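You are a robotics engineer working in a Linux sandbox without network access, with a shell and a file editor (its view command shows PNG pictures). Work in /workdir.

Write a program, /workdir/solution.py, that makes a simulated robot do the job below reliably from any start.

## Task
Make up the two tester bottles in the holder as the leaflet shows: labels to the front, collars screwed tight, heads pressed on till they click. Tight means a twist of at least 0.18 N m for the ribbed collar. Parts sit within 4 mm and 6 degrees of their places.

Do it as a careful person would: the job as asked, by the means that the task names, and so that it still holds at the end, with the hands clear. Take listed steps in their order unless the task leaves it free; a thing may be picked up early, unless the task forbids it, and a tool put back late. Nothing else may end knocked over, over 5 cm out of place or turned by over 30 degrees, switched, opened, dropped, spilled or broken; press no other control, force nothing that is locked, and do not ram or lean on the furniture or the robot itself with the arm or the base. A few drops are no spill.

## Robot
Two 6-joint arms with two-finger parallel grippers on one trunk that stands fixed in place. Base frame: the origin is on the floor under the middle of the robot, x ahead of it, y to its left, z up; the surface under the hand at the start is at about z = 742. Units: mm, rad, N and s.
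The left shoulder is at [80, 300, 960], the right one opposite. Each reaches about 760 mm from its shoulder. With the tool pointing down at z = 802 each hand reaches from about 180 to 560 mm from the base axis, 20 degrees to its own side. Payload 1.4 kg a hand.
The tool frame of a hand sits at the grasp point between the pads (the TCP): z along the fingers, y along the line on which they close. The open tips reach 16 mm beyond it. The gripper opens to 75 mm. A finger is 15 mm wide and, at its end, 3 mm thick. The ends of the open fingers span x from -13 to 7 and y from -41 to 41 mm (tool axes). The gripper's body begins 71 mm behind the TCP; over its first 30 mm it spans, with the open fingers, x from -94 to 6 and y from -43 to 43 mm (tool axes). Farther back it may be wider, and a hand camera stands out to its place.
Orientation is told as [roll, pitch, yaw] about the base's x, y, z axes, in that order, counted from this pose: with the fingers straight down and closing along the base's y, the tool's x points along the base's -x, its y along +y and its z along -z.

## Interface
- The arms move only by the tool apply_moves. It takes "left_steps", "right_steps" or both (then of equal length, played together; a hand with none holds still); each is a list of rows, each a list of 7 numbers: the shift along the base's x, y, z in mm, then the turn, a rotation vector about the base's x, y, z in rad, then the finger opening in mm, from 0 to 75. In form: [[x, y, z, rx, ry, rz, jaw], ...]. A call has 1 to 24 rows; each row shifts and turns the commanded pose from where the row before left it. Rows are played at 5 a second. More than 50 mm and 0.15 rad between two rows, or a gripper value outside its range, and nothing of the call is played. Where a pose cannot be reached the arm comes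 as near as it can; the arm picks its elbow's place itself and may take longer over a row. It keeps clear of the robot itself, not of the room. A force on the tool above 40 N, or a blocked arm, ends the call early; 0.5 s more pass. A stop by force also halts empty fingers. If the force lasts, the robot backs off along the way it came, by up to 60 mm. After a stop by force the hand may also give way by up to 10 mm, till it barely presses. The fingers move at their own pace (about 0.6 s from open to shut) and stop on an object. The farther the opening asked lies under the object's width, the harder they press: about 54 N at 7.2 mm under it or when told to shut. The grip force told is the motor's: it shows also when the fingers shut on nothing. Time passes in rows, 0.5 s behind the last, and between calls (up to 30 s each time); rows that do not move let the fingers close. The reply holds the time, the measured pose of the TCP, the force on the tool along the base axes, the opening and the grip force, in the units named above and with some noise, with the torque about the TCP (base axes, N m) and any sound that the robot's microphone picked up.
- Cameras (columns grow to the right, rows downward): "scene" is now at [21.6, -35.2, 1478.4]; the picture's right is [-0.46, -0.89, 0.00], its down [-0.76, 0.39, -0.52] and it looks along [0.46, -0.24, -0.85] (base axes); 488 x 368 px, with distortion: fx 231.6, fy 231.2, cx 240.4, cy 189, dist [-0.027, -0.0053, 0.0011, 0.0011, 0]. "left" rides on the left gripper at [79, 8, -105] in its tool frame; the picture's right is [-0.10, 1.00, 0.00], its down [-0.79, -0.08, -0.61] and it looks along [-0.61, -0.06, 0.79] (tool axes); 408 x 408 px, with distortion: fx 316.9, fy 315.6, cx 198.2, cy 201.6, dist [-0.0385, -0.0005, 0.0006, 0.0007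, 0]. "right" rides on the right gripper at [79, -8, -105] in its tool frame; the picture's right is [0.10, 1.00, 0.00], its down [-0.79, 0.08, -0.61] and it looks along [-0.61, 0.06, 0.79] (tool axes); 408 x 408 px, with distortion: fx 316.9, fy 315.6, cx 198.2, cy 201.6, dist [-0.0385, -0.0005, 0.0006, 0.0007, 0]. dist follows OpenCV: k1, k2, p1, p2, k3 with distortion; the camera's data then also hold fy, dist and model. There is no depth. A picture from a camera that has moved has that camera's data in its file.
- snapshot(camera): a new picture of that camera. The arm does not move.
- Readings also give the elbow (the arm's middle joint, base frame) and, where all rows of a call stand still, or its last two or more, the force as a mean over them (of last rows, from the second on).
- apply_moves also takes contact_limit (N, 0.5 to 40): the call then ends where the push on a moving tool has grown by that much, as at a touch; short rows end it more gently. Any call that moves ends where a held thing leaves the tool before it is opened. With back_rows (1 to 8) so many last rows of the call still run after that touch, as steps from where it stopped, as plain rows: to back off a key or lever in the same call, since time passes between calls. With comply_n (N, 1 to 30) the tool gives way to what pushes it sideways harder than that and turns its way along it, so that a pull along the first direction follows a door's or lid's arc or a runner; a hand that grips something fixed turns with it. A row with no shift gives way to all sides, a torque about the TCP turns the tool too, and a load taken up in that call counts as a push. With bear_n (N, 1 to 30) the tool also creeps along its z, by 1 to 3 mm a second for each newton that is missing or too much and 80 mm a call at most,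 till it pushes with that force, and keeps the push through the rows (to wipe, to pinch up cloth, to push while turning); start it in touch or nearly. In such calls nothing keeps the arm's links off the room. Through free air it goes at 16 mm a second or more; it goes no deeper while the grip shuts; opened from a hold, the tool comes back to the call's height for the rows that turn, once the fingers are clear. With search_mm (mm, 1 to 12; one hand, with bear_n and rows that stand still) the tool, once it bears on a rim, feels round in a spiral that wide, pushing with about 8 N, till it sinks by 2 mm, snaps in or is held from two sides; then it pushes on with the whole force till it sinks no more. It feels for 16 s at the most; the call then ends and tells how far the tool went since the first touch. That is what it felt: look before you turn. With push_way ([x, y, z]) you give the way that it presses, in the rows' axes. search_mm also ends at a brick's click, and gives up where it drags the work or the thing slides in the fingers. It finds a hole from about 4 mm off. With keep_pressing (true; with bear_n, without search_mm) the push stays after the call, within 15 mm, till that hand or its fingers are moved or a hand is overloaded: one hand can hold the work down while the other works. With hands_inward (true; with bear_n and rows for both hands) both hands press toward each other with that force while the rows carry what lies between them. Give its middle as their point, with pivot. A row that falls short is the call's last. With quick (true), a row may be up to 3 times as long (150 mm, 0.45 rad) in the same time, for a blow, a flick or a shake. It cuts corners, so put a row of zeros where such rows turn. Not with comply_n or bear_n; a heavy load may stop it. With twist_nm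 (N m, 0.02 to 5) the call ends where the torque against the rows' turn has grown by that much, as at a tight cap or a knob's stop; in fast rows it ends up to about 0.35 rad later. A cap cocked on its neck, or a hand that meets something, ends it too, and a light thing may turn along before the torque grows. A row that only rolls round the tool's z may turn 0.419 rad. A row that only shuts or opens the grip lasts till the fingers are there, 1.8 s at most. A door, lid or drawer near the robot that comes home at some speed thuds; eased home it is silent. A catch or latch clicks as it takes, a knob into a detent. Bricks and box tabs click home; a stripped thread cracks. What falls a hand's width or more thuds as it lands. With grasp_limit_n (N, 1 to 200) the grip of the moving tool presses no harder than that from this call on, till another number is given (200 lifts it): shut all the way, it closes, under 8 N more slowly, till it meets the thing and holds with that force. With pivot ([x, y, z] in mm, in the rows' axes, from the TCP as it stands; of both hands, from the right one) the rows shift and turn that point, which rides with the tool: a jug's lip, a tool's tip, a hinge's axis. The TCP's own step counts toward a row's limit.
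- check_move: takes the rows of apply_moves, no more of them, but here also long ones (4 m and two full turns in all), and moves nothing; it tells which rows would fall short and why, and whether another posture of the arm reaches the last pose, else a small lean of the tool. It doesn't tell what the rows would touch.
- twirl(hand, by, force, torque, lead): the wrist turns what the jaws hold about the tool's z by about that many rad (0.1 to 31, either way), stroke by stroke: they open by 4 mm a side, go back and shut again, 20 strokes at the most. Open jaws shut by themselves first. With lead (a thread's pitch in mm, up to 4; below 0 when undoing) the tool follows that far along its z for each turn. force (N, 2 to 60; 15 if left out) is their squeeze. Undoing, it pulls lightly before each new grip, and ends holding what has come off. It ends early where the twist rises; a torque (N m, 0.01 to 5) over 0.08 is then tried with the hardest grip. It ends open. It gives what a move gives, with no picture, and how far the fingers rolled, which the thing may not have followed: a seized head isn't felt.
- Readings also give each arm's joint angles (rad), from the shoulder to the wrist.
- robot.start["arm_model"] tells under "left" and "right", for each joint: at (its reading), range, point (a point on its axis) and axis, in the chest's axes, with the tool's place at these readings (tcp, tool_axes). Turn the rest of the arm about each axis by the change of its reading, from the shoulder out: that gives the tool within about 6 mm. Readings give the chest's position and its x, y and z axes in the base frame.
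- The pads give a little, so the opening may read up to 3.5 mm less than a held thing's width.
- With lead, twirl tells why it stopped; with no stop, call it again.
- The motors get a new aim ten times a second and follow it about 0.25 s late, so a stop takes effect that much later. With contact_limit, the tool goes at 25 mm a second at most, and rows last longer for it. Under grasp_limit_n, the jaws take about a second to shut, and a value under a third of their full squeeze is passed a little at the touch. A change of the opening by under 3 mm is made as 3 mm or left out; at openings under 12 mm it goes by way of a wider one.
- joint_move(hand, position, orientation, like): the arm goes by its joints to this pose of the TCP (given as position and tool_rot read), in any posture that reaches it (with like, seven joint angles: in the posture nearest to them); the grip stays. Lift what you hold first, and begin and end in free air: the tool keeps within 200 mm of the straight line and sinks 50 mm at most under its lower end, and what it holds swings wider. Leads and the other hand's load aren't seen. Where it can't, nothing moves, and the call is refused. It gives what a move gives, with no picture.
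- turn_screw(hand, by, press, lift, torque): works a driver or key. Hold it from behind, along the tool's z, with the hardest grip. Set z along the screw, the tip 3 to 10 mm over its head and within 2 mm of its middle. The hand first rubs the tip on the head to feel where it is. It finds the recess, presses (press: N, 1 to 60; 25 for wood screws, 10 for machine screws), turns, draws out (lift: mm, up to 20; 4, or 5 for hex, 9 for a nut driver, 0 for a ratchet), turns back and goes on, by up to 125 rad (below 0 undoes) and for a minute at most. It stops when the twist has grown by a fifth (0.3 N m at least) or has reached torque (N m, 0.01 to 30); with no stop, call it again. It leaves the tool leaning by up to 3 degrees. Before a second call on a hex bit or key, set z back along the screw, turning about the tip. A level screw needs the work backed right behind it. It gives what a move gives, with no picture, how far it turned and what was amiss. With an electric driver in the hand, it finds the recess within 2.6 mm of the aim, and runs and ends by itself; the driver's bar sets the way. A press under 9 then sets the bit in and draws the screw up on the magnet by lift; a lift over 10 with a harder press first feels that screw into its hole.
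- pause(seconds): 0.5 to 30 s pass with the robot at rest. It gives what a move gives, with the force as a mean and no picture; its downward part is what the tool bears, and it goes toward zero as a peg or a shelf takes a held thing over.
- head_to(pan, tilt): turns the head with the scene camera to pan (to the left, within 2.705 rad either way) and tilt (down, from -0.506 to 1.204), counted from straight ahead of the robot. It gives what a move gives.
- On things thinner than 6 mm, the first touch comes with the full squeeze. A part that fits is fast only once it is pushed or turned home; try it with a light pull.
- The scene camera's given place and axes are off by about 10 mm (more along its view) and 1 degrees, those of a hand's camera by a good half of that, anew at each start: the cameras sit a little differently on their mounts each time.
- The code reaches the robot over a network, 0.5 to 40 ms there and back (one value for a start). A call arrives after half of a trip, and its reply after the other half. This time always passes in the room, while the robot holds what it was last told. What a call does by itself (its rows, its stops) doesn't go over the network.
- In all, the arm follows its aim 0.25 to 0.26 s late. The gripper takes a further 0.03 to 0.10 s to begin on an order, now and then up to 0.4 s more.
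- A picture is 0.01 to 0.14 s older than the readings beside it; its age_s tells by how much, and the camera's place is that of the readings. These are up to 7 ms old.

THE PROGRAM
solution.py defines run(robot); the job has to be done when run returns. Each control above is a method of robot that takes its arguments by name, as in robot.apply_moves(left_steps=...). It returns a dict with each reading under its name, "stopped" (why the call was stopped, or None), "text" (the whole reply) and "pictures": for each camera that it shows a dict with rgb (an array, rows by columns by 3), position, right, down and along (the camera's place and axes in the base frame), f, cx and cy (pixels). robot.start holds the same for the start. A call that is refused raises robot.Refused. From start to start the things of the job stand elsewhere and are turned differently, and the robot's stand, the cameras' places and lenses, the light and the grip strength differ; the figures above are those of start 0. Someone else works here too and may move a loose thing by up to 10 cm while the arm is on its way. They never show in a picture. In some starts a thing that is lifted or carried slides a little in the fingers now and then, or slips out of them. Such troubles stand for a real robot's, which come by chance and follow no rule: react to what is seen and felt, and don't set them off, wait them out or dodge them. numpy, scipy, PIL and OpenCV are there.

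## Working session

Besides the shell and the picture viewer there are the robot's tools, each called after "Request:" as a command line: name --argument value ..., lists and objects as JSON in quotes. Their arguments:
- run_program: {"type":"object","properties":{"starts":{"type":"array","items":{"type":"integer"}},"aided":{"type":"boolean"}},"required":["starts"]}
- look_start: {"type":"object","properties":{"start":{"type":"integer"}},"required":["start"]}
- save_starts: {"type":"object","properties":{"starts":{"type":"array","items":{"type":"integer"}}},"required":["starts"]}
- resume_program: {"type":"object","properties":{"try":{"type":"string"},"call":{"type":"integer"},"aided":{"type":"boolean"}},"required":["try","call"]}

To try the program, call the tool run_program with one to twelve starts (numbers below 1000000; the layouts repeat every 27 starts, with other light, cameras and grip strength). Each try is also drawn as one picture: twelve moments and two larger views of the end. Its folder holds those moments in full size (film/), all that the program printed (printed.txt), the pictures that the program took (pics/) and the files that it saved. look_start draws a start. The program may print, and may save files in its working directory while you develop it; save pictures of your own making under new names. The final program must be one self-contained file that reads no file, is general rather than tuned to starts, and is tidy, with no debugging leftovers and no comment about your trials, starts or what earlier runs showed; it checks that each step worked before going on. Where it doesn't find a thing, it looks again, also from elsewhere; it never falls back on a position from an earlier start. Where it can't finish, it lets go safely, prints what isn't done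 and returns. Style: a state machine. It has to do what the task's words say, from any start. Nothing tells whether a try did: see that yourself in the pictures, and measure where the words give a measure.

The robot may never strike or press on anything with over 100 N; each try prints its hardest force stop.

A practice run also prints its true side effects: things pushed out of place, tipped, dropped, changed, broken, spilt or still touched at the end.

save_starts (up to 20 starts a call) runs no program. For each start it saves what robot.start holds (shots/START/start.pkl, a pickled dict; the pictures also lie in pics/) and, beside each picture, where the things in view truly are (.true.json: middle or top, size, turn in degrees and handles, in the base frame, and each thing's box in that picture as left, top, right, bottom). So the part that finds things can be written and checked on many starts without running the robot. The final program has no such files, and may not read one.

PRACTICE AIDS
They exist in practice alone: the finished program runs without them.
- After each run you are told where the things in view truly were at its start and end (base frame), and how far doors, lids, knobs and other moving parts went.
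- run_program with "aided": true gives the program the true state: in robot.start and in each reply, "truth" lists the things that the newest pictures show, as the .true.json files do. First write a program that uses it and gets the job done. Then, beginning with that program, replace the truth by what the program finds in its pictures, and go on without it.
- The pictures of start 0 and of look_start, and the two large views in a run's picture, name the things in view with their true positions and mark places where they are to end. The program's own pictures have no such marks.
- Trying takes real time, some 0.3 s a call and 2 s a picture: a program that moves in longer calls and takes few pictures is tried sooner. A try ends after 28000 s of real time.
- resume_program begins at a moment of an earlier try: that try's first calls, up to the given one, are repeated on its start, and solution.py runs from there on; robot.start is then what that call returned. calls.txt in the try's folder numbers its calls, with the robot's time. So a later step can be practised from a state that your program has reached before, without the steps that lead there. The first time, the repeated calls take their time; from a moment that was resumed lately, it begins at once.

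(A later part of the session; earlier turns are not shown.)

```bash
cd /workdir && cat src/j_job.py
```

```text
# ------------------------------------------------------------------------------------------ job

BOTTLE_HOLD = Hold(height=147, width=23.4, force=25, pad=(-2, 0, 4))
RING_HOLD = Hold(height=10.5, width=36.5, force=12, pad=(0, 0, 9))
PUMP_HOLD = Hold(height=166, width=11.4, force=20, pad=(-1, 0, 6))
COLLAR_HOLD = Hold(height=13, width=32, force=20, pad=(-1, 0, 7),
                   spare=Hold(height=10, width=32, force=20, pad=(0, 0, 10.5)))
HEAD_HOLD = Hold(height=16, width=24, force=30, pad=(-1, 0, 6), azimuths=(-20, -10, 0, 10, 20, 160, 170, 180, 190, 200),
                 spare=Hold(height=14.5, width=24, force=20, pad=(0, 0, 12), azimuths=(-130, -50, 0, 50, 130, 180)))
PUMP_SEAT = NECK_TOP - FLANGE
RACK_PLACES = shift([(RACK_X, y, RACK_TOP - FLANGE) for y in (RACK_HOLE_Y, -RACK_HOLE_Y)])
THREAD_LENGTH, THREAD_PITCH = 6.0, 3.0
FIRM_GRIP, HARDEST_PRESS = 45, 31
SCREWING, PROVING = (29, 0.45), (11, 0.38)  # the pace of a stroke and the twist that ends it
PROOFS = 4  # how often in a row a collar has to withstand the twist
SETBACKS_PER_STEP, PICKS_PER_STEP = 8, 16


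def leaflet(world):
    """The steps in the leaflet's order, the green bottle's part before the pink one's."""
    steps = [Step(bottle, BOTTLE_HOLD, world.holder, shift((POCKET_X, y, PLATE_TOP)), (POCKET_TOP - PLATE_TOP,))
             for bottle, y in zip(world.bottles, (POCKET_Y, -POCKET_Y))]
    for parts, hold, seat, gates, proud in ((world.rings, RING_HOLD, SHOULDER_TOP, (NECK_TOP - SHOULDER_TOP,), 0),
                                            (world.pumps, PUMP_HOLD, PUMP_SEAT, (FLANGE + 2, 36), 0),
                                            (world.collars, COLLAR_HOLD, NECK_TOP - 15, (53, 35, 25, 16), THREAD_LENGTH),
                                            (world.heads, HEAD_HOLD, PUMP_SEAT + STEM_STEP, (STEM_TOP - STEM_STEP,), 0)):
        steps += [Step(part, hold, bottle, shift(seat * Z), gates, proud) for part, bottle in zip(parts, world.bottles)]
    return steps


class State(Enum):
    SURVEY = auto()
    INSPECT = auto()
    CHOOSE = auto()
    LOCATE = auto()
    PICK = auto()
    RAKE = auto()
    SET_ASIDE = auto()
    CARRY = auto()
    INSERT = auto()
    PRESS = auto()
    RELEASE = auto()
    CHECK = auto()
    TIGHTEN = auto()
    RECOVER = auto()
    FINISH = auto()
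    DONE = auto()


class Job:
    """The state machine. Each state is a method that gives the next state, or raises Trouble."""

    def __init__(self, robot):
        self.robot, self.world = robot, World(robot.start)
        self.planner = Planner(self.world)
        self.hands = {arm: Hand(robot, self.planner, arm) for arm in self.world.arms.values()}
        self.eyes = Eyes(robot, self.planner, self.hands)
        self.steps = leaflet(self.world)
        self.step, self.transfer = self.steps[0], None
        self.state = self.fallback = State.SURVEY

    @property
    def hand(self):
        return self.hands[self.transfer.arm]

    @property
    def helper(self):
        return self.hands[self.world.other(self.transfer.arm)]

    def run(self):
        while self.state is not State.DONE:
            self.advance()

    def advance(self):
        try:
            self.state = getattr(self, self.state.name.lower())()
        except (Trouble, self.robot.Refused) as trouble:
            print(f"{self.step}: {trouble}")
            self.step.setbacks += 1
            self.state = State.RECOVER if self.step.setbacks <= SETBACKS_PER_STEP else State.FINISH

    def survey(self):
        """Clears the view and finds the large things with the head's camera, or else with the raised hands."""
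        world, (left, right) = self.world, self.hands.values()
        for hand in (left, right):
            hand.swing()
            self.eyes.set_camera(hand.arm)
        wanted = [world.holder, world.pump_board, *world.bottles, world.bottle_board]
        for thing in wanted:
            world.lose(thing)
        for hand, angle in ((None, 0), (None, 25), (None, -25), (left, -20), (right, -20), (None, 10), (None, -10)):
            if hand:
                hand.swing(angle * DEG)
                self.eyes.look(hand.arm.name)
            else:
                self.robot.head_to(pan=angle * DEG, tilt=1.0)
                self.eyes.look("scene")
            if all(thing.known or self.eyes.find(thing, origin(world.holder.pose) if world.holder.known else BENCH_MIDDLE, 480)
                   for thing in wanted):
                for bottle in world.bottles:
                    self.eyes.find(bottle, origin(bottle.pose), 50)
                self.fallback = State.INSPECT
                return State.INSPECT
            if hand:
                hand.swing()
        raise Trouble(f"the {next(thing.name for thing in wanted if not thing.known)} is not to be seen")

    def inspect(self):
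        """Looks at the work with each hand, which finds the small parts and the arm's own errors."""
        world = self.world
        for arm, board, parts in ((world.arms["left"], world.bottle_board, world.rings),
                                  (world.arms["right"], world.pump_board, world.collars + world.heads)):
            middle = carry(world.holder.pose, 30 * Z)
            for part in parts:
                world.lose(part, board.pose)
            self.hands[world.other(arm)].park()
            self.eyes.go_and_look(arm, middle, distance=400, behind=[world.holder])
            for aside in (-25 * DEG, 25 * DEG):
                spot = carry(board.pose, 60 * Z)
                matches = self.eyes.go_and_look(arm, spot, arm.bearing(spot) + aside, 300)
                for part in parts:
                    if not part.known or matches[part].due > 30 and matches[part].share < 0.65:
                        self.eyes.find(part, spot, 220)
            if board is world.pump_board:
                for pump, place in zip(world.pumps, board.pose @ RACK_PLACES):
                    world.put(pump, place, spread((1, 1, 0), (1.5, 1.5, 0.3)), board, frame=place @ shift(FLANGE * Z))
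                self.eyes.go_and_look(arm, carry(board.pose, (RACK_X, 0, RACK_TOP)), distance=260, dip=20 * DEG, behind=[board])
            for aside in (-30 * DEG, 30 * DEG):
                self.eyes.go_and_look(arm, middle, arm.bearing(middle) + aside, 240, behind=[world.holder])
            self.hands[arm].park()
        self.fallback = State.CHOOSE
        return State.CHOOSE

    def choose(self):
        """Takes the first step that is not done, after a glance whether the large things still stand where they did."""
        step = next((step for step in self.steps if not step.done), None)
        if step is None:
            return State.FINISH
        self.step = step
        self.eyes.glance("scene")
        if step.placed:
            return State.TIGHTEN
        if not step.part.known:
            return State.LOCATE
        if not step.part.hand:
            return State.PICK
        return State.CARRY if self.transfer.stop is None else State.SET_ASIDE

    def views_of(self, point, dip, behind=()):
        """Brings one hand's camera after the other to see a point."""
        for arm in sorted(self.hands, key=lambda arm: -arm.side * point[1]):
            self.hands[self.world.other(arm)].park()
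            azimuth = arm.bearing(point) + self.world.random.normal(0, 0.15 * self.step.setbacks)
            if self.eyes.go_and_look(arm, point, azimuth, 260, dip, behind):
                yield arm

    def locate(self):
        """Searches for the part: in the seat or the rack that it may have dropped into, then on the bench, from
        the place where it was last seen outward."""
        world, step, part = self.world, self.step, self.step.part
        last = carry(part.pose, part.shape.middle) * (X + Y) + origin(world.table.pose) * Z
        nests = [(step.base, step.seat @ shift(step.proud * Z), State.CHECK)]
        nests += [(world.pump_board, place, State.PICK) for pump, place in zip(world.pumps, RACK_PLACES) if pump is part]
        for base, place, onward in nests:
            pinch = place @ shift(step.hold.height * Z)
            if np.linalg.norm((origin(base.pose @ pinch) - last)[:2]) < 70:
                for _ in self.views_of(origin(base.pose @ pinch), 25 * DEG, [base, *world.stack_on(base)]):
                    if self.eyes.confirm(part, base.pose @ place, base.pose @ pinch, base):
                        return onward
        for spot in self.search_spots(last):
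            for _ in self.views_of(spot + 55 * Z, 55 * DEG):
                if self.eyes.find(part, spot, 250):
                    return State.PICK
        raise Trouble("it is nowhere to be seen")

    def search_spots(self, last):
        """Where to look: at the last place, where the head's camera makes the part out, and round about."""
        part = self.step.part
        yield last
        for hand in self.hands.values():
            hand.park()
        self.eyes.look("scene")
        if self.eyes.find(part, last, 450):
            self.world.lose(part)
            yield carry(part.pose, part.shape.middle)
        yield from last + 170 * compass(6)

    def pick(self):
        """Goes up to the part under the hand's camera, grips it and lifts it free."""
        self.step.picks += 1
        if self.step.picks > PICKS_PER_STEP:
            raise Trouble("no grip on it has served")
        if not self.plan_transfer():
            return State.RAKE
        world, part = self.world, self.step.part
        hand, arm, hold, grip = self.hand, self.transfer.arm, self.transfer.hold, self.transfer.grip
        self.helper.park()
        hand.open(min(hand.opening, hold.opening))
        hand.travel(backed_off(part.pose @ grip))
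        hand.open(hold.opening)
        world.loosen(part, spread((0, 0, 3), (2, 2, 0)), shift(origin(part.pose @ grip)))
        self.expect(self.eyes.glance(arm.name)[part].good)
        self.check_nozzle()
        hand.move(backed_off(part.pose @ grip, 18))
        self.expect(not self.eyes.look(arm.name)[part].bad)
        hand.settle(part.pose @ grip, 0.8)
        self.expect(not self.eyes.look(arm.name)[part].bad)
        lift = self.planner.lift_height(part)
        hand.shut(hold.force)
        if not -5 < arm.gap - hold.width < 2:
            raise Trouble("the fingers missed it")
        self.take_up()
        hand.move(shift(lift * Z) @ arm.pose)
        return State.CHOOSE

    def plan_transfer(self):
        """Finds a grip, with a narrow opening if need be. Of two parts that are alike, the other may go first."""
        step = self.step
        alike = [each for each in self.steps if each.part.shape is step.part.shape and each.part.known and not each.placed]
        for slack, each in itertools.product((16, 8), alike):
            self.transfer = self.planner.transfer(replace(step, part=each.part), slack)
            if self.transfer:
                step.part, each.part = each.part, step.part
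                return True
        return False

    def rake(self):
        """Draws a part that can't be gripped where it is into the open with the shut fingers."""
        part = self.step.part
        arm, (outside, *tools), run = self.planner.rake(self.step)
        hand, ways = self.hands[arm], shift(-origin(part.pose)) @ tools
        self.hands[self.world.other(arm)].park()
        hand.open(0.0)
        hand.travel(outside)
        for way in ways:
            self.eyes.look(arm.name)
            hand.move(shift(origin(part.pose)) @ way, 6)
        hand.move(outside)
        self.world.lose(part, shift(run) @ part.pose)
        return State.LOCATE

    def expect(self, seen):
        """Gives up a part that is not seen at its place for lost."""
        if not seen:
            self.world.lose(self.step.part)
            raise Trouble("it is not where it was")

    def check_nozzle(self):
        if self.step.part in self.world.heads and not self.eyes.heading_holds(self.step.part):
            raise Trouble("its nozzle points another way than it seemed")

    def take_up(self):
        """Enters the part as held: the fingers have brought its axis into their middle plane."""
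        part, arm = self.step.part, self.transfer.arm
        across, pinch = arm.pose[:3, 1], carry(part.pose, self.transfer.hold.height * Z)
        centred = aligned(part.pose, z_axis(part.pose) - across * (across @ z_axis(part.pose)), pinch)
        centred = shift(across * (across @ (origin(arm.pose) - pinch))) @ centred
        self.world.put(part, centred, spread(3, (1.5, 0.7, 1.5)), beside=arm, hand=arm, frame=arm.pose)

    def tool_for(self, goal):
        """The tool pose that brings the held part to a goal; a round part keeps its heading."""
        part = self.step.part
        if part.shape.round:
            goal = pose(aligned(part.pose, z_axis(goal))[:3, :3], origin(goal))
        return goal @ inverse(part.local)

    def watch(self, sway=0.0):
        """Looks with both hands how the held part sits in the fingers and over its base, which a touch may sway."""
        world, part, base, tool = self.world, self.step.part, self.step.base, self.hand.arm.pose
        if base in world.bottles:
            world.jostle(world.stack_on(base), spread((0.5, 0.5, 0.3), (0.3, 0.3, 0)), base.pose)
            world.tie(base, world.holder, aligned(base.pose, z_axis(world.holder.pose)), spread((sway + 0.1, sway + 0.1, 90), 100))
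        self.world.loosen(part, spread(0.7, 0.4), tool)
        return [self.eyes.track(part, hand.arm.name, spread((2, 6, 2), (3, 1, 3)), tool) for hand in (self.hand, self.helper)]

    def bring_helper(self, points, behind):
        """Has the free hand look at the held part from the side."""
        arm = self.transfer.arm
        facing = np.arctan2(-arm.pose[0, 1], arm.pose[1, 1])
        return self.eyes.go_and_look(self.helper.arm, points, facing + arm.side * 85 * DEG, 220, 20 * DEG, behind)

    def set_aside(self):
        """Puts the part down on the table, to take it again with another grip."""
        part, hand = self.step.part, self.hand
        stop = self.planner.nearest_stop(part, self.transfer.hold) if self.transfer.stop is None else self.transfer.stop
        self.helper.park()
        hand.travel(shift(30 * Z) @ stop @ inverse(part.local))
        self.bring_helper(carry(part.pose, part.shape.middle), [part])
        self.watch()
        hand.move(self.tool_for(shift(6 * Z) @ stop), 6)
        self.watch()
        hand.move(self.tool_for(stop), 3)
        self.let_go()
        self.world.set_down(part, stop, 3)
        hand.withdraw()
        self.eyes.look(hand.arm.name)
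        return State.CHOOSE

    def let_go(self):
        part, hand = self.step.part, self.hand
        self.world.put(part, part.pose, spread(2, 2), beside=part, frame=hand.arm.pose)
        hand.open(self.transfer.hold.opening)

    def carry(self):
        """Brings the part over its seat."""
        step, hand, arm = self.step, self.hand, self.transfer.arm
        part, rise = step.part, step.entry + self.planner.HOVER
        tools = step.goal @ turn(Z, np.arange(0, 360, 5) * DEG if part.shape.round else np.zeros(1)) @ inverse(part.local)
        stack = self.world.stack_on(step.base)
        cost = self.planner.handling_cost(arm, tools, rise, self.transfer.hold, stack + [part])
        if not np.isfinite(cost.min()):
            return State.SET_ASIDE
        self.helper.park()
        hand.travel(shift(rise * Z) @ tools[cost.argmin()])
        self.world.jostle(stack, spread((0, 0, 1), (1, 1, 0)), step.base.pose)
        self.world.loosen(part, spread((1, 3, 1), (1.5, 0.3, 1.5)), arm.pose)
        if self.bring_helper(carry(step.goal, np.outer(step.entry + np.array([-10, 0, 15]), Z)), stack + [part])[step.base].bad:
            raise Trouble(f"the {step.base.name} is not where it was")
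        if not any(match.good for match in self.watch()):
            raise Trouble("it can't be made out in the fingers")
        if np.linalg.norm(step_between(arm.pose, self.tool_for(step.goal))[:3]) > 14 * DEG:
            raise Trouble("it has turned in the fingers")
        return State.PRESS if part in self.world.heads else State.INSERT

    def line_up(self, above):
        """Steers the held part by sight to a point in the frame of its seat."""
        for _ in range(4):
            self.hand.settle(self.tool_for(self.step.goal @ shift(above)), 0.7)
            self.watch()
            if np.linalg.norm((origin(self.step.offset) - above)[:2]) < 1:
                break

    def insert(self):
        """Lowers the part through each narrow place; where it catches, it is lifted and tried a little aside."""
        step, hand = self.step, self.hand
        for gate in step.gates:
            for tries, aside in enumerate([0 * Z, 0 * Z, *1.3 * compass(4)]):
                if tries or gate == step.entry or np.linalg.norm(origin(step.offset) - (gate + 4) * Z) > 1.5:
                    self.line_up((gate + 4) * Z + aside)
                hand.move(self.tool_for(step.goal @ shift((gate - 6) * Z + aside)), 5)
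                self.watch(sway=2)
                if origin(step.offset)[2] < gate - 2:
                    break
            else:
                raise Trouble("it catches on the way to its seat")
        hand.move(self.tool_for(step.goal @ shift((step.proud + 0.3) * Z)), 5)
        return State.RELEASE

    def press(self):
        """Presses the head on until it clicks. It can't be turned after that, so its nozzle is checked first."""
        step, hand = self.step, self.hand
        hand.shut(FIRM_GRIP)
        self.eyes.look(hand.arm.name)
        self.check_nozzle()
        self.line_up((step.entry + 3) * Z)
        hand.move(self.tool_for(step.goal @ shift((step.entry - 2) * Z)), 3)
        home = self.tool_for(step.goal)
        step.done = hand.press(home, HARDEST_PRESS)
        hand.move(home)
        return State.RELEASE

    def release(self):
        self.world.jostle(self.world.stack_on(self.step.base), spread((0, 0, 0.5), (0.7, 0.7, 0)), self.step.base.pose)
        self.let_go()
        self.hand.withdraw()
        return State.CHECK

    def check(self):
        """Sees whether the part stays at its seat; the head's camera has the best view of a label."""
        step, world = self.step, self.world
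        if step.part in world.bottles:
            self.eyes.look("scene")
        pinch = step.part.pose @ shift(step.hold.height * Z)
        matches = [self.eyes.track(step.part, arm.name, spread(5, 4), pinch)
                   for arm in sorted(self.hands, key=lambda arm: -np.linalg.norm(origin(arm.pose) - origin(pinch)))]
        seen = any(match.good for match in matches)
        self.expect(seen or step.done)
        if not seen or not step.sits(step.proud):
            raise Trouble("it does not sit right")
        if step.part in world.heads and not step.done and origin(step.offset)[2] > 1.2:
            raise Trouble("it did not click")
        world.tie(step.part, step.base, self.levelled(step.proud), spread((0.3, 0.3, 30), (3, 3, 0.4)))
        step.placed, step.done = True, not step.proud
        return State.CHOOSE

    def levelled(self, height):
        """The part's pose at a height over its seat, turned as it is now."""
        goal = self.step.goal
        return pose(aligned(self.step.part.pose, z_axis(goal))[:3, :3], carry(goal, height * Z))

    def tighten(self):
        """Takes the collar with a grip that has room to turn, and screws it tight."""
        step, world = self.step, self.world
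        arm, tools = self.planner.stroke(step)
        grips = inverse(step.goal) @ tools
        self.transfer = Transfer(arm, step.hold, grips[0])
        hand, proud = self.hand, np.clip(origin(step.offset)[2], 0, step.proud)
        self.helper.park()
        hand.open(min(hand.opening, step.hold.opening))
        hand.travel(backed_off(shift(proud * Z) @ tools[0]))
        hand.open(step.hold.opening)
        if self.eyes.look(arm.name)[step.part].bad:
            raise Trouble("it is not where it was")
        hand.move(shift(proud * Z) @ step.goal @ grips[0])
        self.eyes.look(arm.name)
        tight = self.screw(grips, proud)
        hand.withdraw()
        world.jostle(world.stack_on(step.base), spread((0.1, 0.1, 2), (1.5, 1.5, 0)), step.base.pose)
        for each in self.steps:
            if each.base is step.base and each.placed:
                play = 1.2 if each.part in world.rings else 0.4
                world.put(each.part, each.goal, spread((0.2, 0.2, 0), (play, play, 2 if each is step else 0.3)), step.base,
                          frame=step.goal)
        if not self.eyes.look(arm.name)[step.part].good or not step.sits() or not tight:
            raise Trouble("it did not go down tight")
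        step.done = True
        return State.CHOOSE

    def screw(self, grips, proud):
        """Turns the collar stroke by stroke until it keeps withstanding the twist from a new grip, so that letting
        go does not loosen it; tells whether it came to that."""
        step, hand, arm = self.step, self.hand, self.hand.arm
        swept = np.abs(np.unwrap(heading(grips)) - heading(grips[0]))
        withstood, resisted = 0, False
        for _ in range(int(6 * np.pi / swept[-1]) + 6 * PROOFS):
            heights = np.maximum(proud - swept / (2 * np.pi) * THREAD_PITCH, 0)
            hand.shut(FIRM_GRIP)
            start = arm.pose
            resisted = hand.twist(shift(np.outer(heights - 0.7 * (proud > 0), Z)) @ step.goal @ grips, *(PROVING if resisted else SCREWING))
            turned = -heading(arm.pose @ inverse(start))
            withstood = withstood + 1 if resisted and turned < 5 * DEG else 0
            hand.open(step.hold.opening)
            if withstood == PROOFS:
                return True
            proud = 0.0 if resisted else heights[-1]
            hand.follow(arm.solve(shift(proud * Z) @ step.goal @ grips[swept <= max(turned, 0)][::-1]), 45)
        return False

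    def recover(self):
        """Gets the hands clear after a setback, and notes a part that has left the fingers. A head that is on its
        stem is never pulled at; any other part that keeps giving trouble is taken anew."""
        step = self.step
        for arm, hand in self.hands.items():
            hand.keep_still()
            if hand.load and arm.gap < 3:
                self.world.lose(hand.load)
            if hand.load in self.world.heads and step.is_in():
                return State.RELEASE
            if hand.load:
                hand.withdraw(shift(self.planner.lift_height(hand.load) * Z) @ arm.pose)
            elif min(self.planner.clearance(arm, arm.joints)) < 12:
                hand.open(hand.opening or min(arm.gap + 12, WIDE_OPEN))
                hand.withdraw()
        if step.part.hand and step.setbacks % 2 == 0:
            return State.SET_ASIDE
        for hand in sorted(self.hands.values(), key=lambda hand: hand.load is not None):
            hand.park()
        return self.fallback

    def finish(self):
        """Puts down what is still held, draws the hands clear and tells what is not done."""
        for means in (self.release,) if self.step.is_in() else (self.set_aside, self.release):
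            with contextlib.suppress(Trouble, self.robot.Refused):
                if self.step.part.hand:
                    means()
        for hand in self.hands.values():
            with contextlib.suppress(Trouble, self.robot.Refused):
                hand.park()
        undone = [str(step) for step in self.steps if not (step.placed and step.done)]
        print("Not done: " + "; ".join(undone) if undone else "Both testers are made up.")
        return State.DONE


def run(robot):
    Job(robot).run()
```

```bash
cd /workdir && cat src/f_planner.py
```

```text
# ------------------------------------------------------------------------------------- planning

WIDE_OPEN = 75.0


class Trouble(Exception):
    """Something did not go as planned; the job takes stock and tries again."""


@dataclass
class Hold:
    """How a kind of part is gripped: at what height and width, how hard, and where on the pads.
    The spare hold serves to stand it up when it has toppled."""
    height: float
    width: float
    force: float
    pad: tuple
    azimuths: tuple = tuple(range(0, 360, 10))
    spare: "Hold" = None
    slack: float = 16.0

    @property
    def opening(self):
        return self.width + self.slack

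    def grips(self, leans):
        """Tool poses in the part's frame, by lean and azimuth."""
        axes = leaning(np.array(self.azimuths) * DEG, np.array(leans)[:, None] * DEG)
        return shift(self.height * Z) @ axes @ shift(-np.array(self.pad))


@dataclass
class Step:
    """One part of the leaflet: its seat in the frame of its base, the heights above the seat at which it
    has to pass something narrow, and the height at which it rests until it is screwed or pressed home."""
    part: Thing
    hold: Hold
    base: Thing
    seat: np.ndarray
    gates: tuple
    proud: float = 0.0
    placed: bool = False
    done: bool = False
    setbacks: int = 0
    picks: int = 0

    def __str__(self):
        return f"{self.part.name} for the {self.base.name}"

    @property
    def entry(self):
        return self.gates[0]

    @property
    def goal(self):
        return self.base.pose @ self.seat

    @property
    def offset(self):
        return inverse(self.goal) @ self.part.pose

    @property
    def toppled(self):
        return tilt(self.part.pose) > 40 * DEG

    def grips(self):
        """The hold for the part as it lies, and its leans and grips."""
        hold = self.hold.spare if self.toppled and self.hold.spare else self.hold
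        leans = np.arange(-165, 181, 15) if self.toppled else np.arange(0, 61, 10)
        return hold, leans, hold.grips(leans)

    def is_in(self):
        """Whether the part has passed its first gate."""
        return np.linalg.norm(origin(self.offset)[:2]) < 10 and origin(self.offset)[2] < self.entry

    def sits(self, proud=0.0):
        """Whether the part is at its seat, or at most so far above it."""
        middle = carry(self.offset, self.hold.height * Z) - self.hold.height * Z
        return (np.linalg.norm(middle[:2]) < 4 and -3 < middle[2] < proud + 3 and tilt(self.offset) < 6 * DEG
                and (self.part.shape.round or abs(heading(self.offset)) < 5 * DEG))


@dataclass
class Transfer:
    """An arm and a grip that bring a part to its seat, or else to a stop on the table for a new grip."""
    arm: Arm
    hold: Hold
    grip: np.ndarray
    stop: np.ndarray = None


def backed_off(tool, mm=45):
    """Where the tool comes from and leaves to: back along the fingers and somewhat up."""
    return shift(mm * unit(0.6 * Z - z_axis(tool))) @ tool


def finger_balls(opening):
    return np.vstack([shape.balls + [0, side * opening / 2, 0, 0] for side, shape in FINGERS.items()])


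class Planner:
    JOINT_WEIGHTS = np.array([450, 400, 350, 220, 170, 100])
    HOVER = 12.0

    def __init__(self, world):
        self.world = world

    def obstacles(self, without=()):
        """The bodies to stay well clear of, and the floors that fingertips may come close to."""
        world = self.world
        flat = [(TABLE, world.table), (BOTTLE_BOARD, world.bottle_board), (RACK_BOARD, world.pump_board), (PEGS, world.pump_board)]
        walls = world.scenery([*without, *(thing for _, thing in flat)])
        return (walls + [(RACK, world.pump_board.pose)] * world.pump_board.known,
                [(shape, thing.pose) for shape, thing in flat if thing.known])

    @staticmethod
    def gap_to(bodies, centres, radii, limit):
        result = np.full(centres.shape[:-2], float(limit))
        for shape, T in bodies:
            result = np.minimum(result, (shape.distance(carry(inverse(T), centres), radii + limit) - radii).min(-1))
        return result

    def clearance(self, arm, joints, opening=None, touching=(), alone=False, limit=60):
        """The arm's room at many joint readings: to walls, and to floors and the bodies it is to touch."""
        held = [thing for thing in self.world.things if thing.hand is arm]
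        opening = arm.gap if opening is None else opening
        hand = np.vstack([finger_balls(opening)] + [shape.balls + [0, 0, 0, 4] for shape in (PALM, HAND_CAMERA)]
                         + [np.column_stack([carry(thing.local, thing.shape.balls[:, :3]), thing.shape.balls[:, 3]])
                            for thing in held if thing not in touching])
        frames = arm.frames(joints)
        centres = np.concatenate([carry(frames[-1], hand[:, :3])]
                                 + [carry(frame, link.balls[:, :3]) for link, frame in zip(LINKS, frames[1:])], -2)
        radii = np.concatenate([hand[:, 3]] + [link.balls[:, 3] for link in LINKS])
        walls, floors = self.obstacles([*held, *touching])
        walls += [] if alone else self.world.other(arm).bulk()
        floors += [(thing.shape, thing.pose) for thing in touching if thing not in held]
        upper_arm = len(hand) + np.arange(len(LINKS[0].balls))
        trunk = self.gap_to([(TRUNK, arm.stand())], np.delete(centres, upper_arm, -2), np.delete(radii, upper_arm), 1)
        return np.where(trunk > 0, self.gap_to(walls, centres, radii, limit), trunk), self.gap_to(floors, centres, radii, limit)

    @staticmethod
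    def strain(arm, tools):
        """How awkward tool poses are for an arm; infinite out of reach."""
        joints = arm.solve(tools)
        room = joint_room(joints)
        cost = 0.15 / np.maximum(room, 0.01) + 0.3 * (joints[..., 4] - np.pi / 2) ** 2 + 0.15 * joints[..., 5] ** 2
        return np.where(room > 0.07, cost, np.inf)

    def handling_cost(self, arm, tools, rise, hold, touching):
        """Cost of gripping or letting go at tool poses, with the ways in and out; infinite where it can't be."""
        cost = self.strain(arm, tools)
        tools = tools[np.isfinite(cost)]
        ways = np.stack([backed_off(tools, 20), backed_off(tools),
                         *(shift(height * Z) @ tools for height in np.linspace(0, rise, 3 + int(rise / 60)))])
        walls, floors = np.min(self.clearance(arm, arm.solve(ways), hold.opening, touching, True, 20), 1)
        shut = finger_balls(hold.width)
        floors = np.minimum(floors, self.gap_to(self.obstacles()[1], carry(tools, shut[:, :3]), shut[:, 3], 20))
        cramped = np.where((walls > 1.5) & (floors > 0), 8 / np.maximum(walls, 1) + 3 / np.clip(floors, 0.3, 3) - 1, np.inf)
        cost[np.isfinite(cost)] = self.strain(arm, ways).max(0) + cramped
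        return cost

    def lift_height(self, part):
        """How far a part has to rise before it can move aside freely."""
        walls, heights = self.obstacles([part])[0], np.arange(15.0, 200, 5)
        steps = np.array([10, 20])[:, None, None] * compass(8) + heights[:, None, None, None] * Z
        room = self.gap_to(walls, carry(shift(steps) @ part.pose, part.shape.balls[:, :3]), part.shape.balls[:, 3], 10)
        return heights[(room > 4).all(1).any(1).argmax()] + 10

    def transfer(self, step, slack):
        """The next grip on a part: the first of the cheapest chain of grips that ends at its seat or, with
        a spare hold, upright on the table; None if there is none. After setbacks, chance has a say."""
        part, arms = step.part, list(self.world.arms.values())
        hold, leans, grips = step.grips()
        hold, spare = replace(hold, slack=slack), hold is not step.hold

        def costs(at, rise, touching=()):
            return np.array([self.handling_cost(arm, at @ grips, rise, hold, [part, *touching]) for arm in arms])

        picks = costs(part.pose, self.lift_height(part)) + (((leans - 30) / 40) ** 2).clip(0, 1)[:, None]
        picks += self.world.random.uniform(0, step.setbacks, picks.shape)
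        seats = costs(step.goal, step.entry + self.HOVER, self.world.stack_on(step.base))
        if part.shape.round:
            seats[:] = seats.min(2, keepdims=True)
        if spare:
            seats[:] = np.inf
        stops, onward = [None], seats[None]
        if (picks + seats).min() > 7:
            stops = self.stops(part, step.toppled)
            lying = (tilt(stops) > 40 * DEG)[:, None, None, None]
            at_stops = np.reshape([costs(stop, 30) for stop in stops], (-1, *seats.shape))
            after = np.where(lying | (not spare), np.inf, 0)
            for _ in range(3):
                onward = np.minimum(seats, (at_stops + after).min(0, initial=np.inf))
                after = np.minimum(after, 2 + 4 * lying + (at_stops + onward).min((1, 2, 3), keepdims=True))
            stops, onward = [None, *stops], np.concatenate([seats[None], at_stops + after])
        if not np.isfinite((picks + onward).min()):
            return None
        stop, arm, lean, azimuth = np.unravel_index((picks + onward).argmin(), onward.shape)
        return Transfer(arms[arm], hold, grips[lean, azimuth], stops[stop])

    @staticmethod
    def rake_strokes(part, azimuth, length):
        """For many attitudes of the shut fingers, the poses in which they come in over a part, dip behind its far
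        edge and draw it toward an azimuth."""
        way, corners = carry(turn(Z, azimuth), X), carry(part.pose, part.shape.corners)
        slants, rolls, leans = (grid.ravel() * DEG for grid in np.meshgrid((25, 40, 50, 57), (-90, 90), range(-10, 51, 10)))
        faces, tips = turn(Z, azimuth) @ turn(Y, slants), finger_balls(0)
        tools = shift(corners.mean(0)) @ faces @ leaning(rolls, leans) @ shift((3, 0, -8))
        lowest = (carry(tools, tips[:, :3])[..., 2] - tips[:, 3]).min(1)
        tools = shift(np.outer(corners[:, 2].max() - 7 - lowest, Z)) @ tools
        behind = (7 - np.einsum("nci,ni->nc", corners - origin(tools)[:, None], faces[:, :3, 0]).min(1)) / np.cos(slants)
        over, out = 12 * Z, (length + 5) * way
        path = np.array([out + 30 * way + 4 * over, out + over, over, 0 * Z, out])
        return shift(path[:, None] - np.outer(behind, way)) @ tools

    def rake(self, step):
        """An arm, its poses and the part's shift for drawing a part to where it can be gripped."""
        part, arms, options = step.part, self.world.arms.values(), []
        hold, _, grips = step.grips()
        walls, floors = self.obstacles([part])
        for azimuth, length in itertools.product(np.arange(0, 360, 15) * DEG, (25, 40, 55, 70)):
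            run = carry(turn(Z, azimuth), np.outer(np.linspace(0, length, 10), X))
            swept = carry(shift(run) @ part.pose, part.shape.balls[:, :3]), part.shape.balls[:, 3]
            if any((gaps < max(gaps[0], -3) - 1).any() for gaps in (self.gap_to(walls, *swept, 9), self.gap_to(floors, *swept, 0))):
                continue
            grip = min(self.handling_cost(arm, shift(run[-1]) @ part.pose @ grips, 25, hold, [part]).min() for arm in arms)
            for arm in arms if np.isfinite(grip) else ():
                strokes = self.rake_strokes(part, azimuth, length)
                ways = np.linspace(strokes[:-1], strokes[1:], 4, axis=1)
                room, under = np.min(self.clearance(arm, arm.solve(ways), 0, [part], True, 20), 2)
                cost = self.strain(arm, strokes).max(0) + 30 / np.maximum(room.min(0), 1) + grip + length / 100
                cost[(room.min(0) < 3) | (under[:-1].min(0) < 0)] = np.inf
                options.append((cost.min(), arm, strokes[:, cost.argmin()], run[-1]))
        cost, *best = min(options, key=lambda option: option[0], default=[np.inf])
        if not np.isfinite(cost):
            raise Trouble("it can't be got at")
        return best

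    def stroke(self, step):
        """An arm and a row of grips, clockwise about the seat, with which a part is screwed on."""
        tools, options = shift(origin(step.goal)) @ step.hold.grips(range(10, 61, 10))[:, ::-1], []
        for arm in self.world.arms.values():
            cost = self.handling_cost(arm, tools, step.proud, step.hold, self.world.stack_on(step.base))
            for count in range(4, 13):
                windows = (np.arange(cost.shape[1])[:, None] + np.arange(count)) % cost.shape[1]
                total = cost[:, windows].max(-1) + 30 / count
                lean, first = np.unravel_index(total.argmin(), total.shape)
                options.append((total.min(), arm, tools[lean, windows[first]]))
        cost, arm, tools = min(options, key=lambda option: option[0])
        if not np.isfinite(cost):
            raise Trouble(f"no room to turn the {step.part.name}")
        return arm, tools

    def free_spots(self, part):
        """Places on the table, in front of the work, with room all around."""
        top = origin(self.world.table.pose)[2]
        spots = np.array([(x, y, top) for x in range(240, 460, 20) for y in range(-360, 361, 20)], float)
        walls, floors = self.obstacles([part])
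        need = max(60, 15 + np.ptp(carry(part.shape.attitudes[0], part.shape.corners)[:, :2], axis=0).max() / 2)
        return spots[self.gap_to(walls + floors[1:], spots[:, None] + 4 * Z, np.zeros(1), need) >= need]

    def stops(self, part, lying_too):
        """Poses on the table in which a part can be put down to take a new grip."""
        spots = self.free_spots(part)
        spots = [spots[np.linalg.norm(spots[:, :2] - wish, axis=1).argmin()]
                 for wish in ((340, 0), (380, 160), (380, -160), (380, 340), (380, -340)) if len(spots)]
        usual, *others = part.shape.attitudes
        places = [(spot, usual) for spot in spots]
        places += [(spot, other) for spot in spots[:1] for other in others if lying_too and abs(other[2, 2]) < 0.1]
        return np.reshape([shift(spot) @ turn(Z, np.arange(0, 360, 30) * DEG) @ attitude for spot, attitude in places], (-1, 4, 4))

    def nearest_stop(self, part, hold):
        """The pose on the table that a held part is most easily put down in."""
        stops = self.stops(part, True)
        cost = self.handling_cost(part.hand, stops @ inverse(part.local), 30, hold, [part]) + 10 * tilt(stops)
        if not np.isfinite(cost).any():
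            raise Trouble(f"no room to put the {part.name} down")
        return stops[cost.argmin()]

    def route(self, arm, goal, margin):
        """Joint waypoints to a goal that keep a margin from everything, but for the first and last stretch."""
        ends = np.array([arm.joints, goal])
        at_ends = np.minimum(*self.clearance(arm, ends, limit=margin))

        def distance(a, b):
            return np.linalg.norm((a - b) * self.JOINT_WEIGHTS, axis=-1)

        def free(joints):
            need = np.minimum(margin, (at_ends - 2 + 0.1 * distance(joints[:, None], ends)).min(1))
            return np.minimum(*self.clearance(arm, joints, limit=margin)) >= need

        def passable(a, b):
            return free(np.linspace(a, b, int(distance(a, b) / 12) + 2)).all()

        if passable(*ends):
            return ends
        random, tools = self.world.random, arm.frames(ends)[-1]
        inward = unit((origin(arm.foot) - origin(tools)) * [1, 1, 0])
        vias = [shift(up * Z + back * inward) @ tools for up in (0, 60, 130, 220) for back in (0, 70, 150) if up or back]
        between = arm.frames(np.linspace(*ends, 60))[-1]
        vias.append(stepped(between, random.normal((0, -0.1, 0, -70, 0, 90), (0.1, 0.2, 0.2, 70, 70, 70), (60, 6))))
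        vias = arm.solve(np.vstack(vias))
        vias = vias[joint_room(vias) > 0.05]
        nodes = np.vstack([ends, vias[free(vias)]])
        lengths, checked = distance(nodes[:, None], nodes) + 40, set()
        for _ in range(400):
            before = dijkstra(lengths, indices=1, return_predecessors=True)[1]
            if before[0] < 0:
                break
            chain = [0]
            while chain[-1] != 1:
                chain.append(before[chain[-1]])
            for a, b in zip(chain, chain[1:]):
                if (a, b) not in checked and not passable(nodes[a], nodes[b]):
                    lengths[a, b] = lengths[b, a] = 0
                    break
                checked.add((a, b))
            else:
                return nodes[chain]
        raise Trouble(f"no free way for the {arm.name} arm")

    def viewpoint(self, arm, points, azimuth, distance, margin, dip=35 * DEG, behind=()):
        """A tool pose whose camera sees the points, looking as nearly as may be from the wished side and distance."""
        ranges, dips, azimuths = (grid.ravel() for grid in np.meshgrid(
            distance * np.array([0.85, 1, 1.2, 1.5, 1.9]), np.arange(5, 66, 12) * DEG, azimuth + np.arange(-120, 121, 15) * DEG))
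        cameras = leaning(azimuths, 52 * DEG - dips) @ arm.camera_mount
        eyes = points.mean(0) - ranges[:, None] * z_axis(cameras)
        tools = pose(cameras[:, :3, :3], eyes) @ inverse(arm.camera_mount)
        cost = (self.strain(arm, tools) + 2.5 * np.abs(np.log(ranges / distance))
                + 1.5 * (azimuths - azimuth) ** 2 + 2 * (dips - dip) ** 2)
        able = np.flatnonzero(np.isfinite(cost))
        able = able[np.minimum(*self.clearance(arm, arm.solve(tools[able]), WIDE_OPEN, limit=margin)) >= margin]
        able = able[np.argsort(cost[able])][:40]
        if not len(able):
            return None
        bodies = self.world.scenery(behind) + self.world.other(arm).bulk()
        hidden = [np.mean(cast(bodies, eye, unit(points - eye))[0] < np.linalg.norm(points - eye, axis=1) - 3) for eye in eyes[able]]
        return tools[able[np.argmin(cost[able] + 6 * np.array(hidden))]]
```

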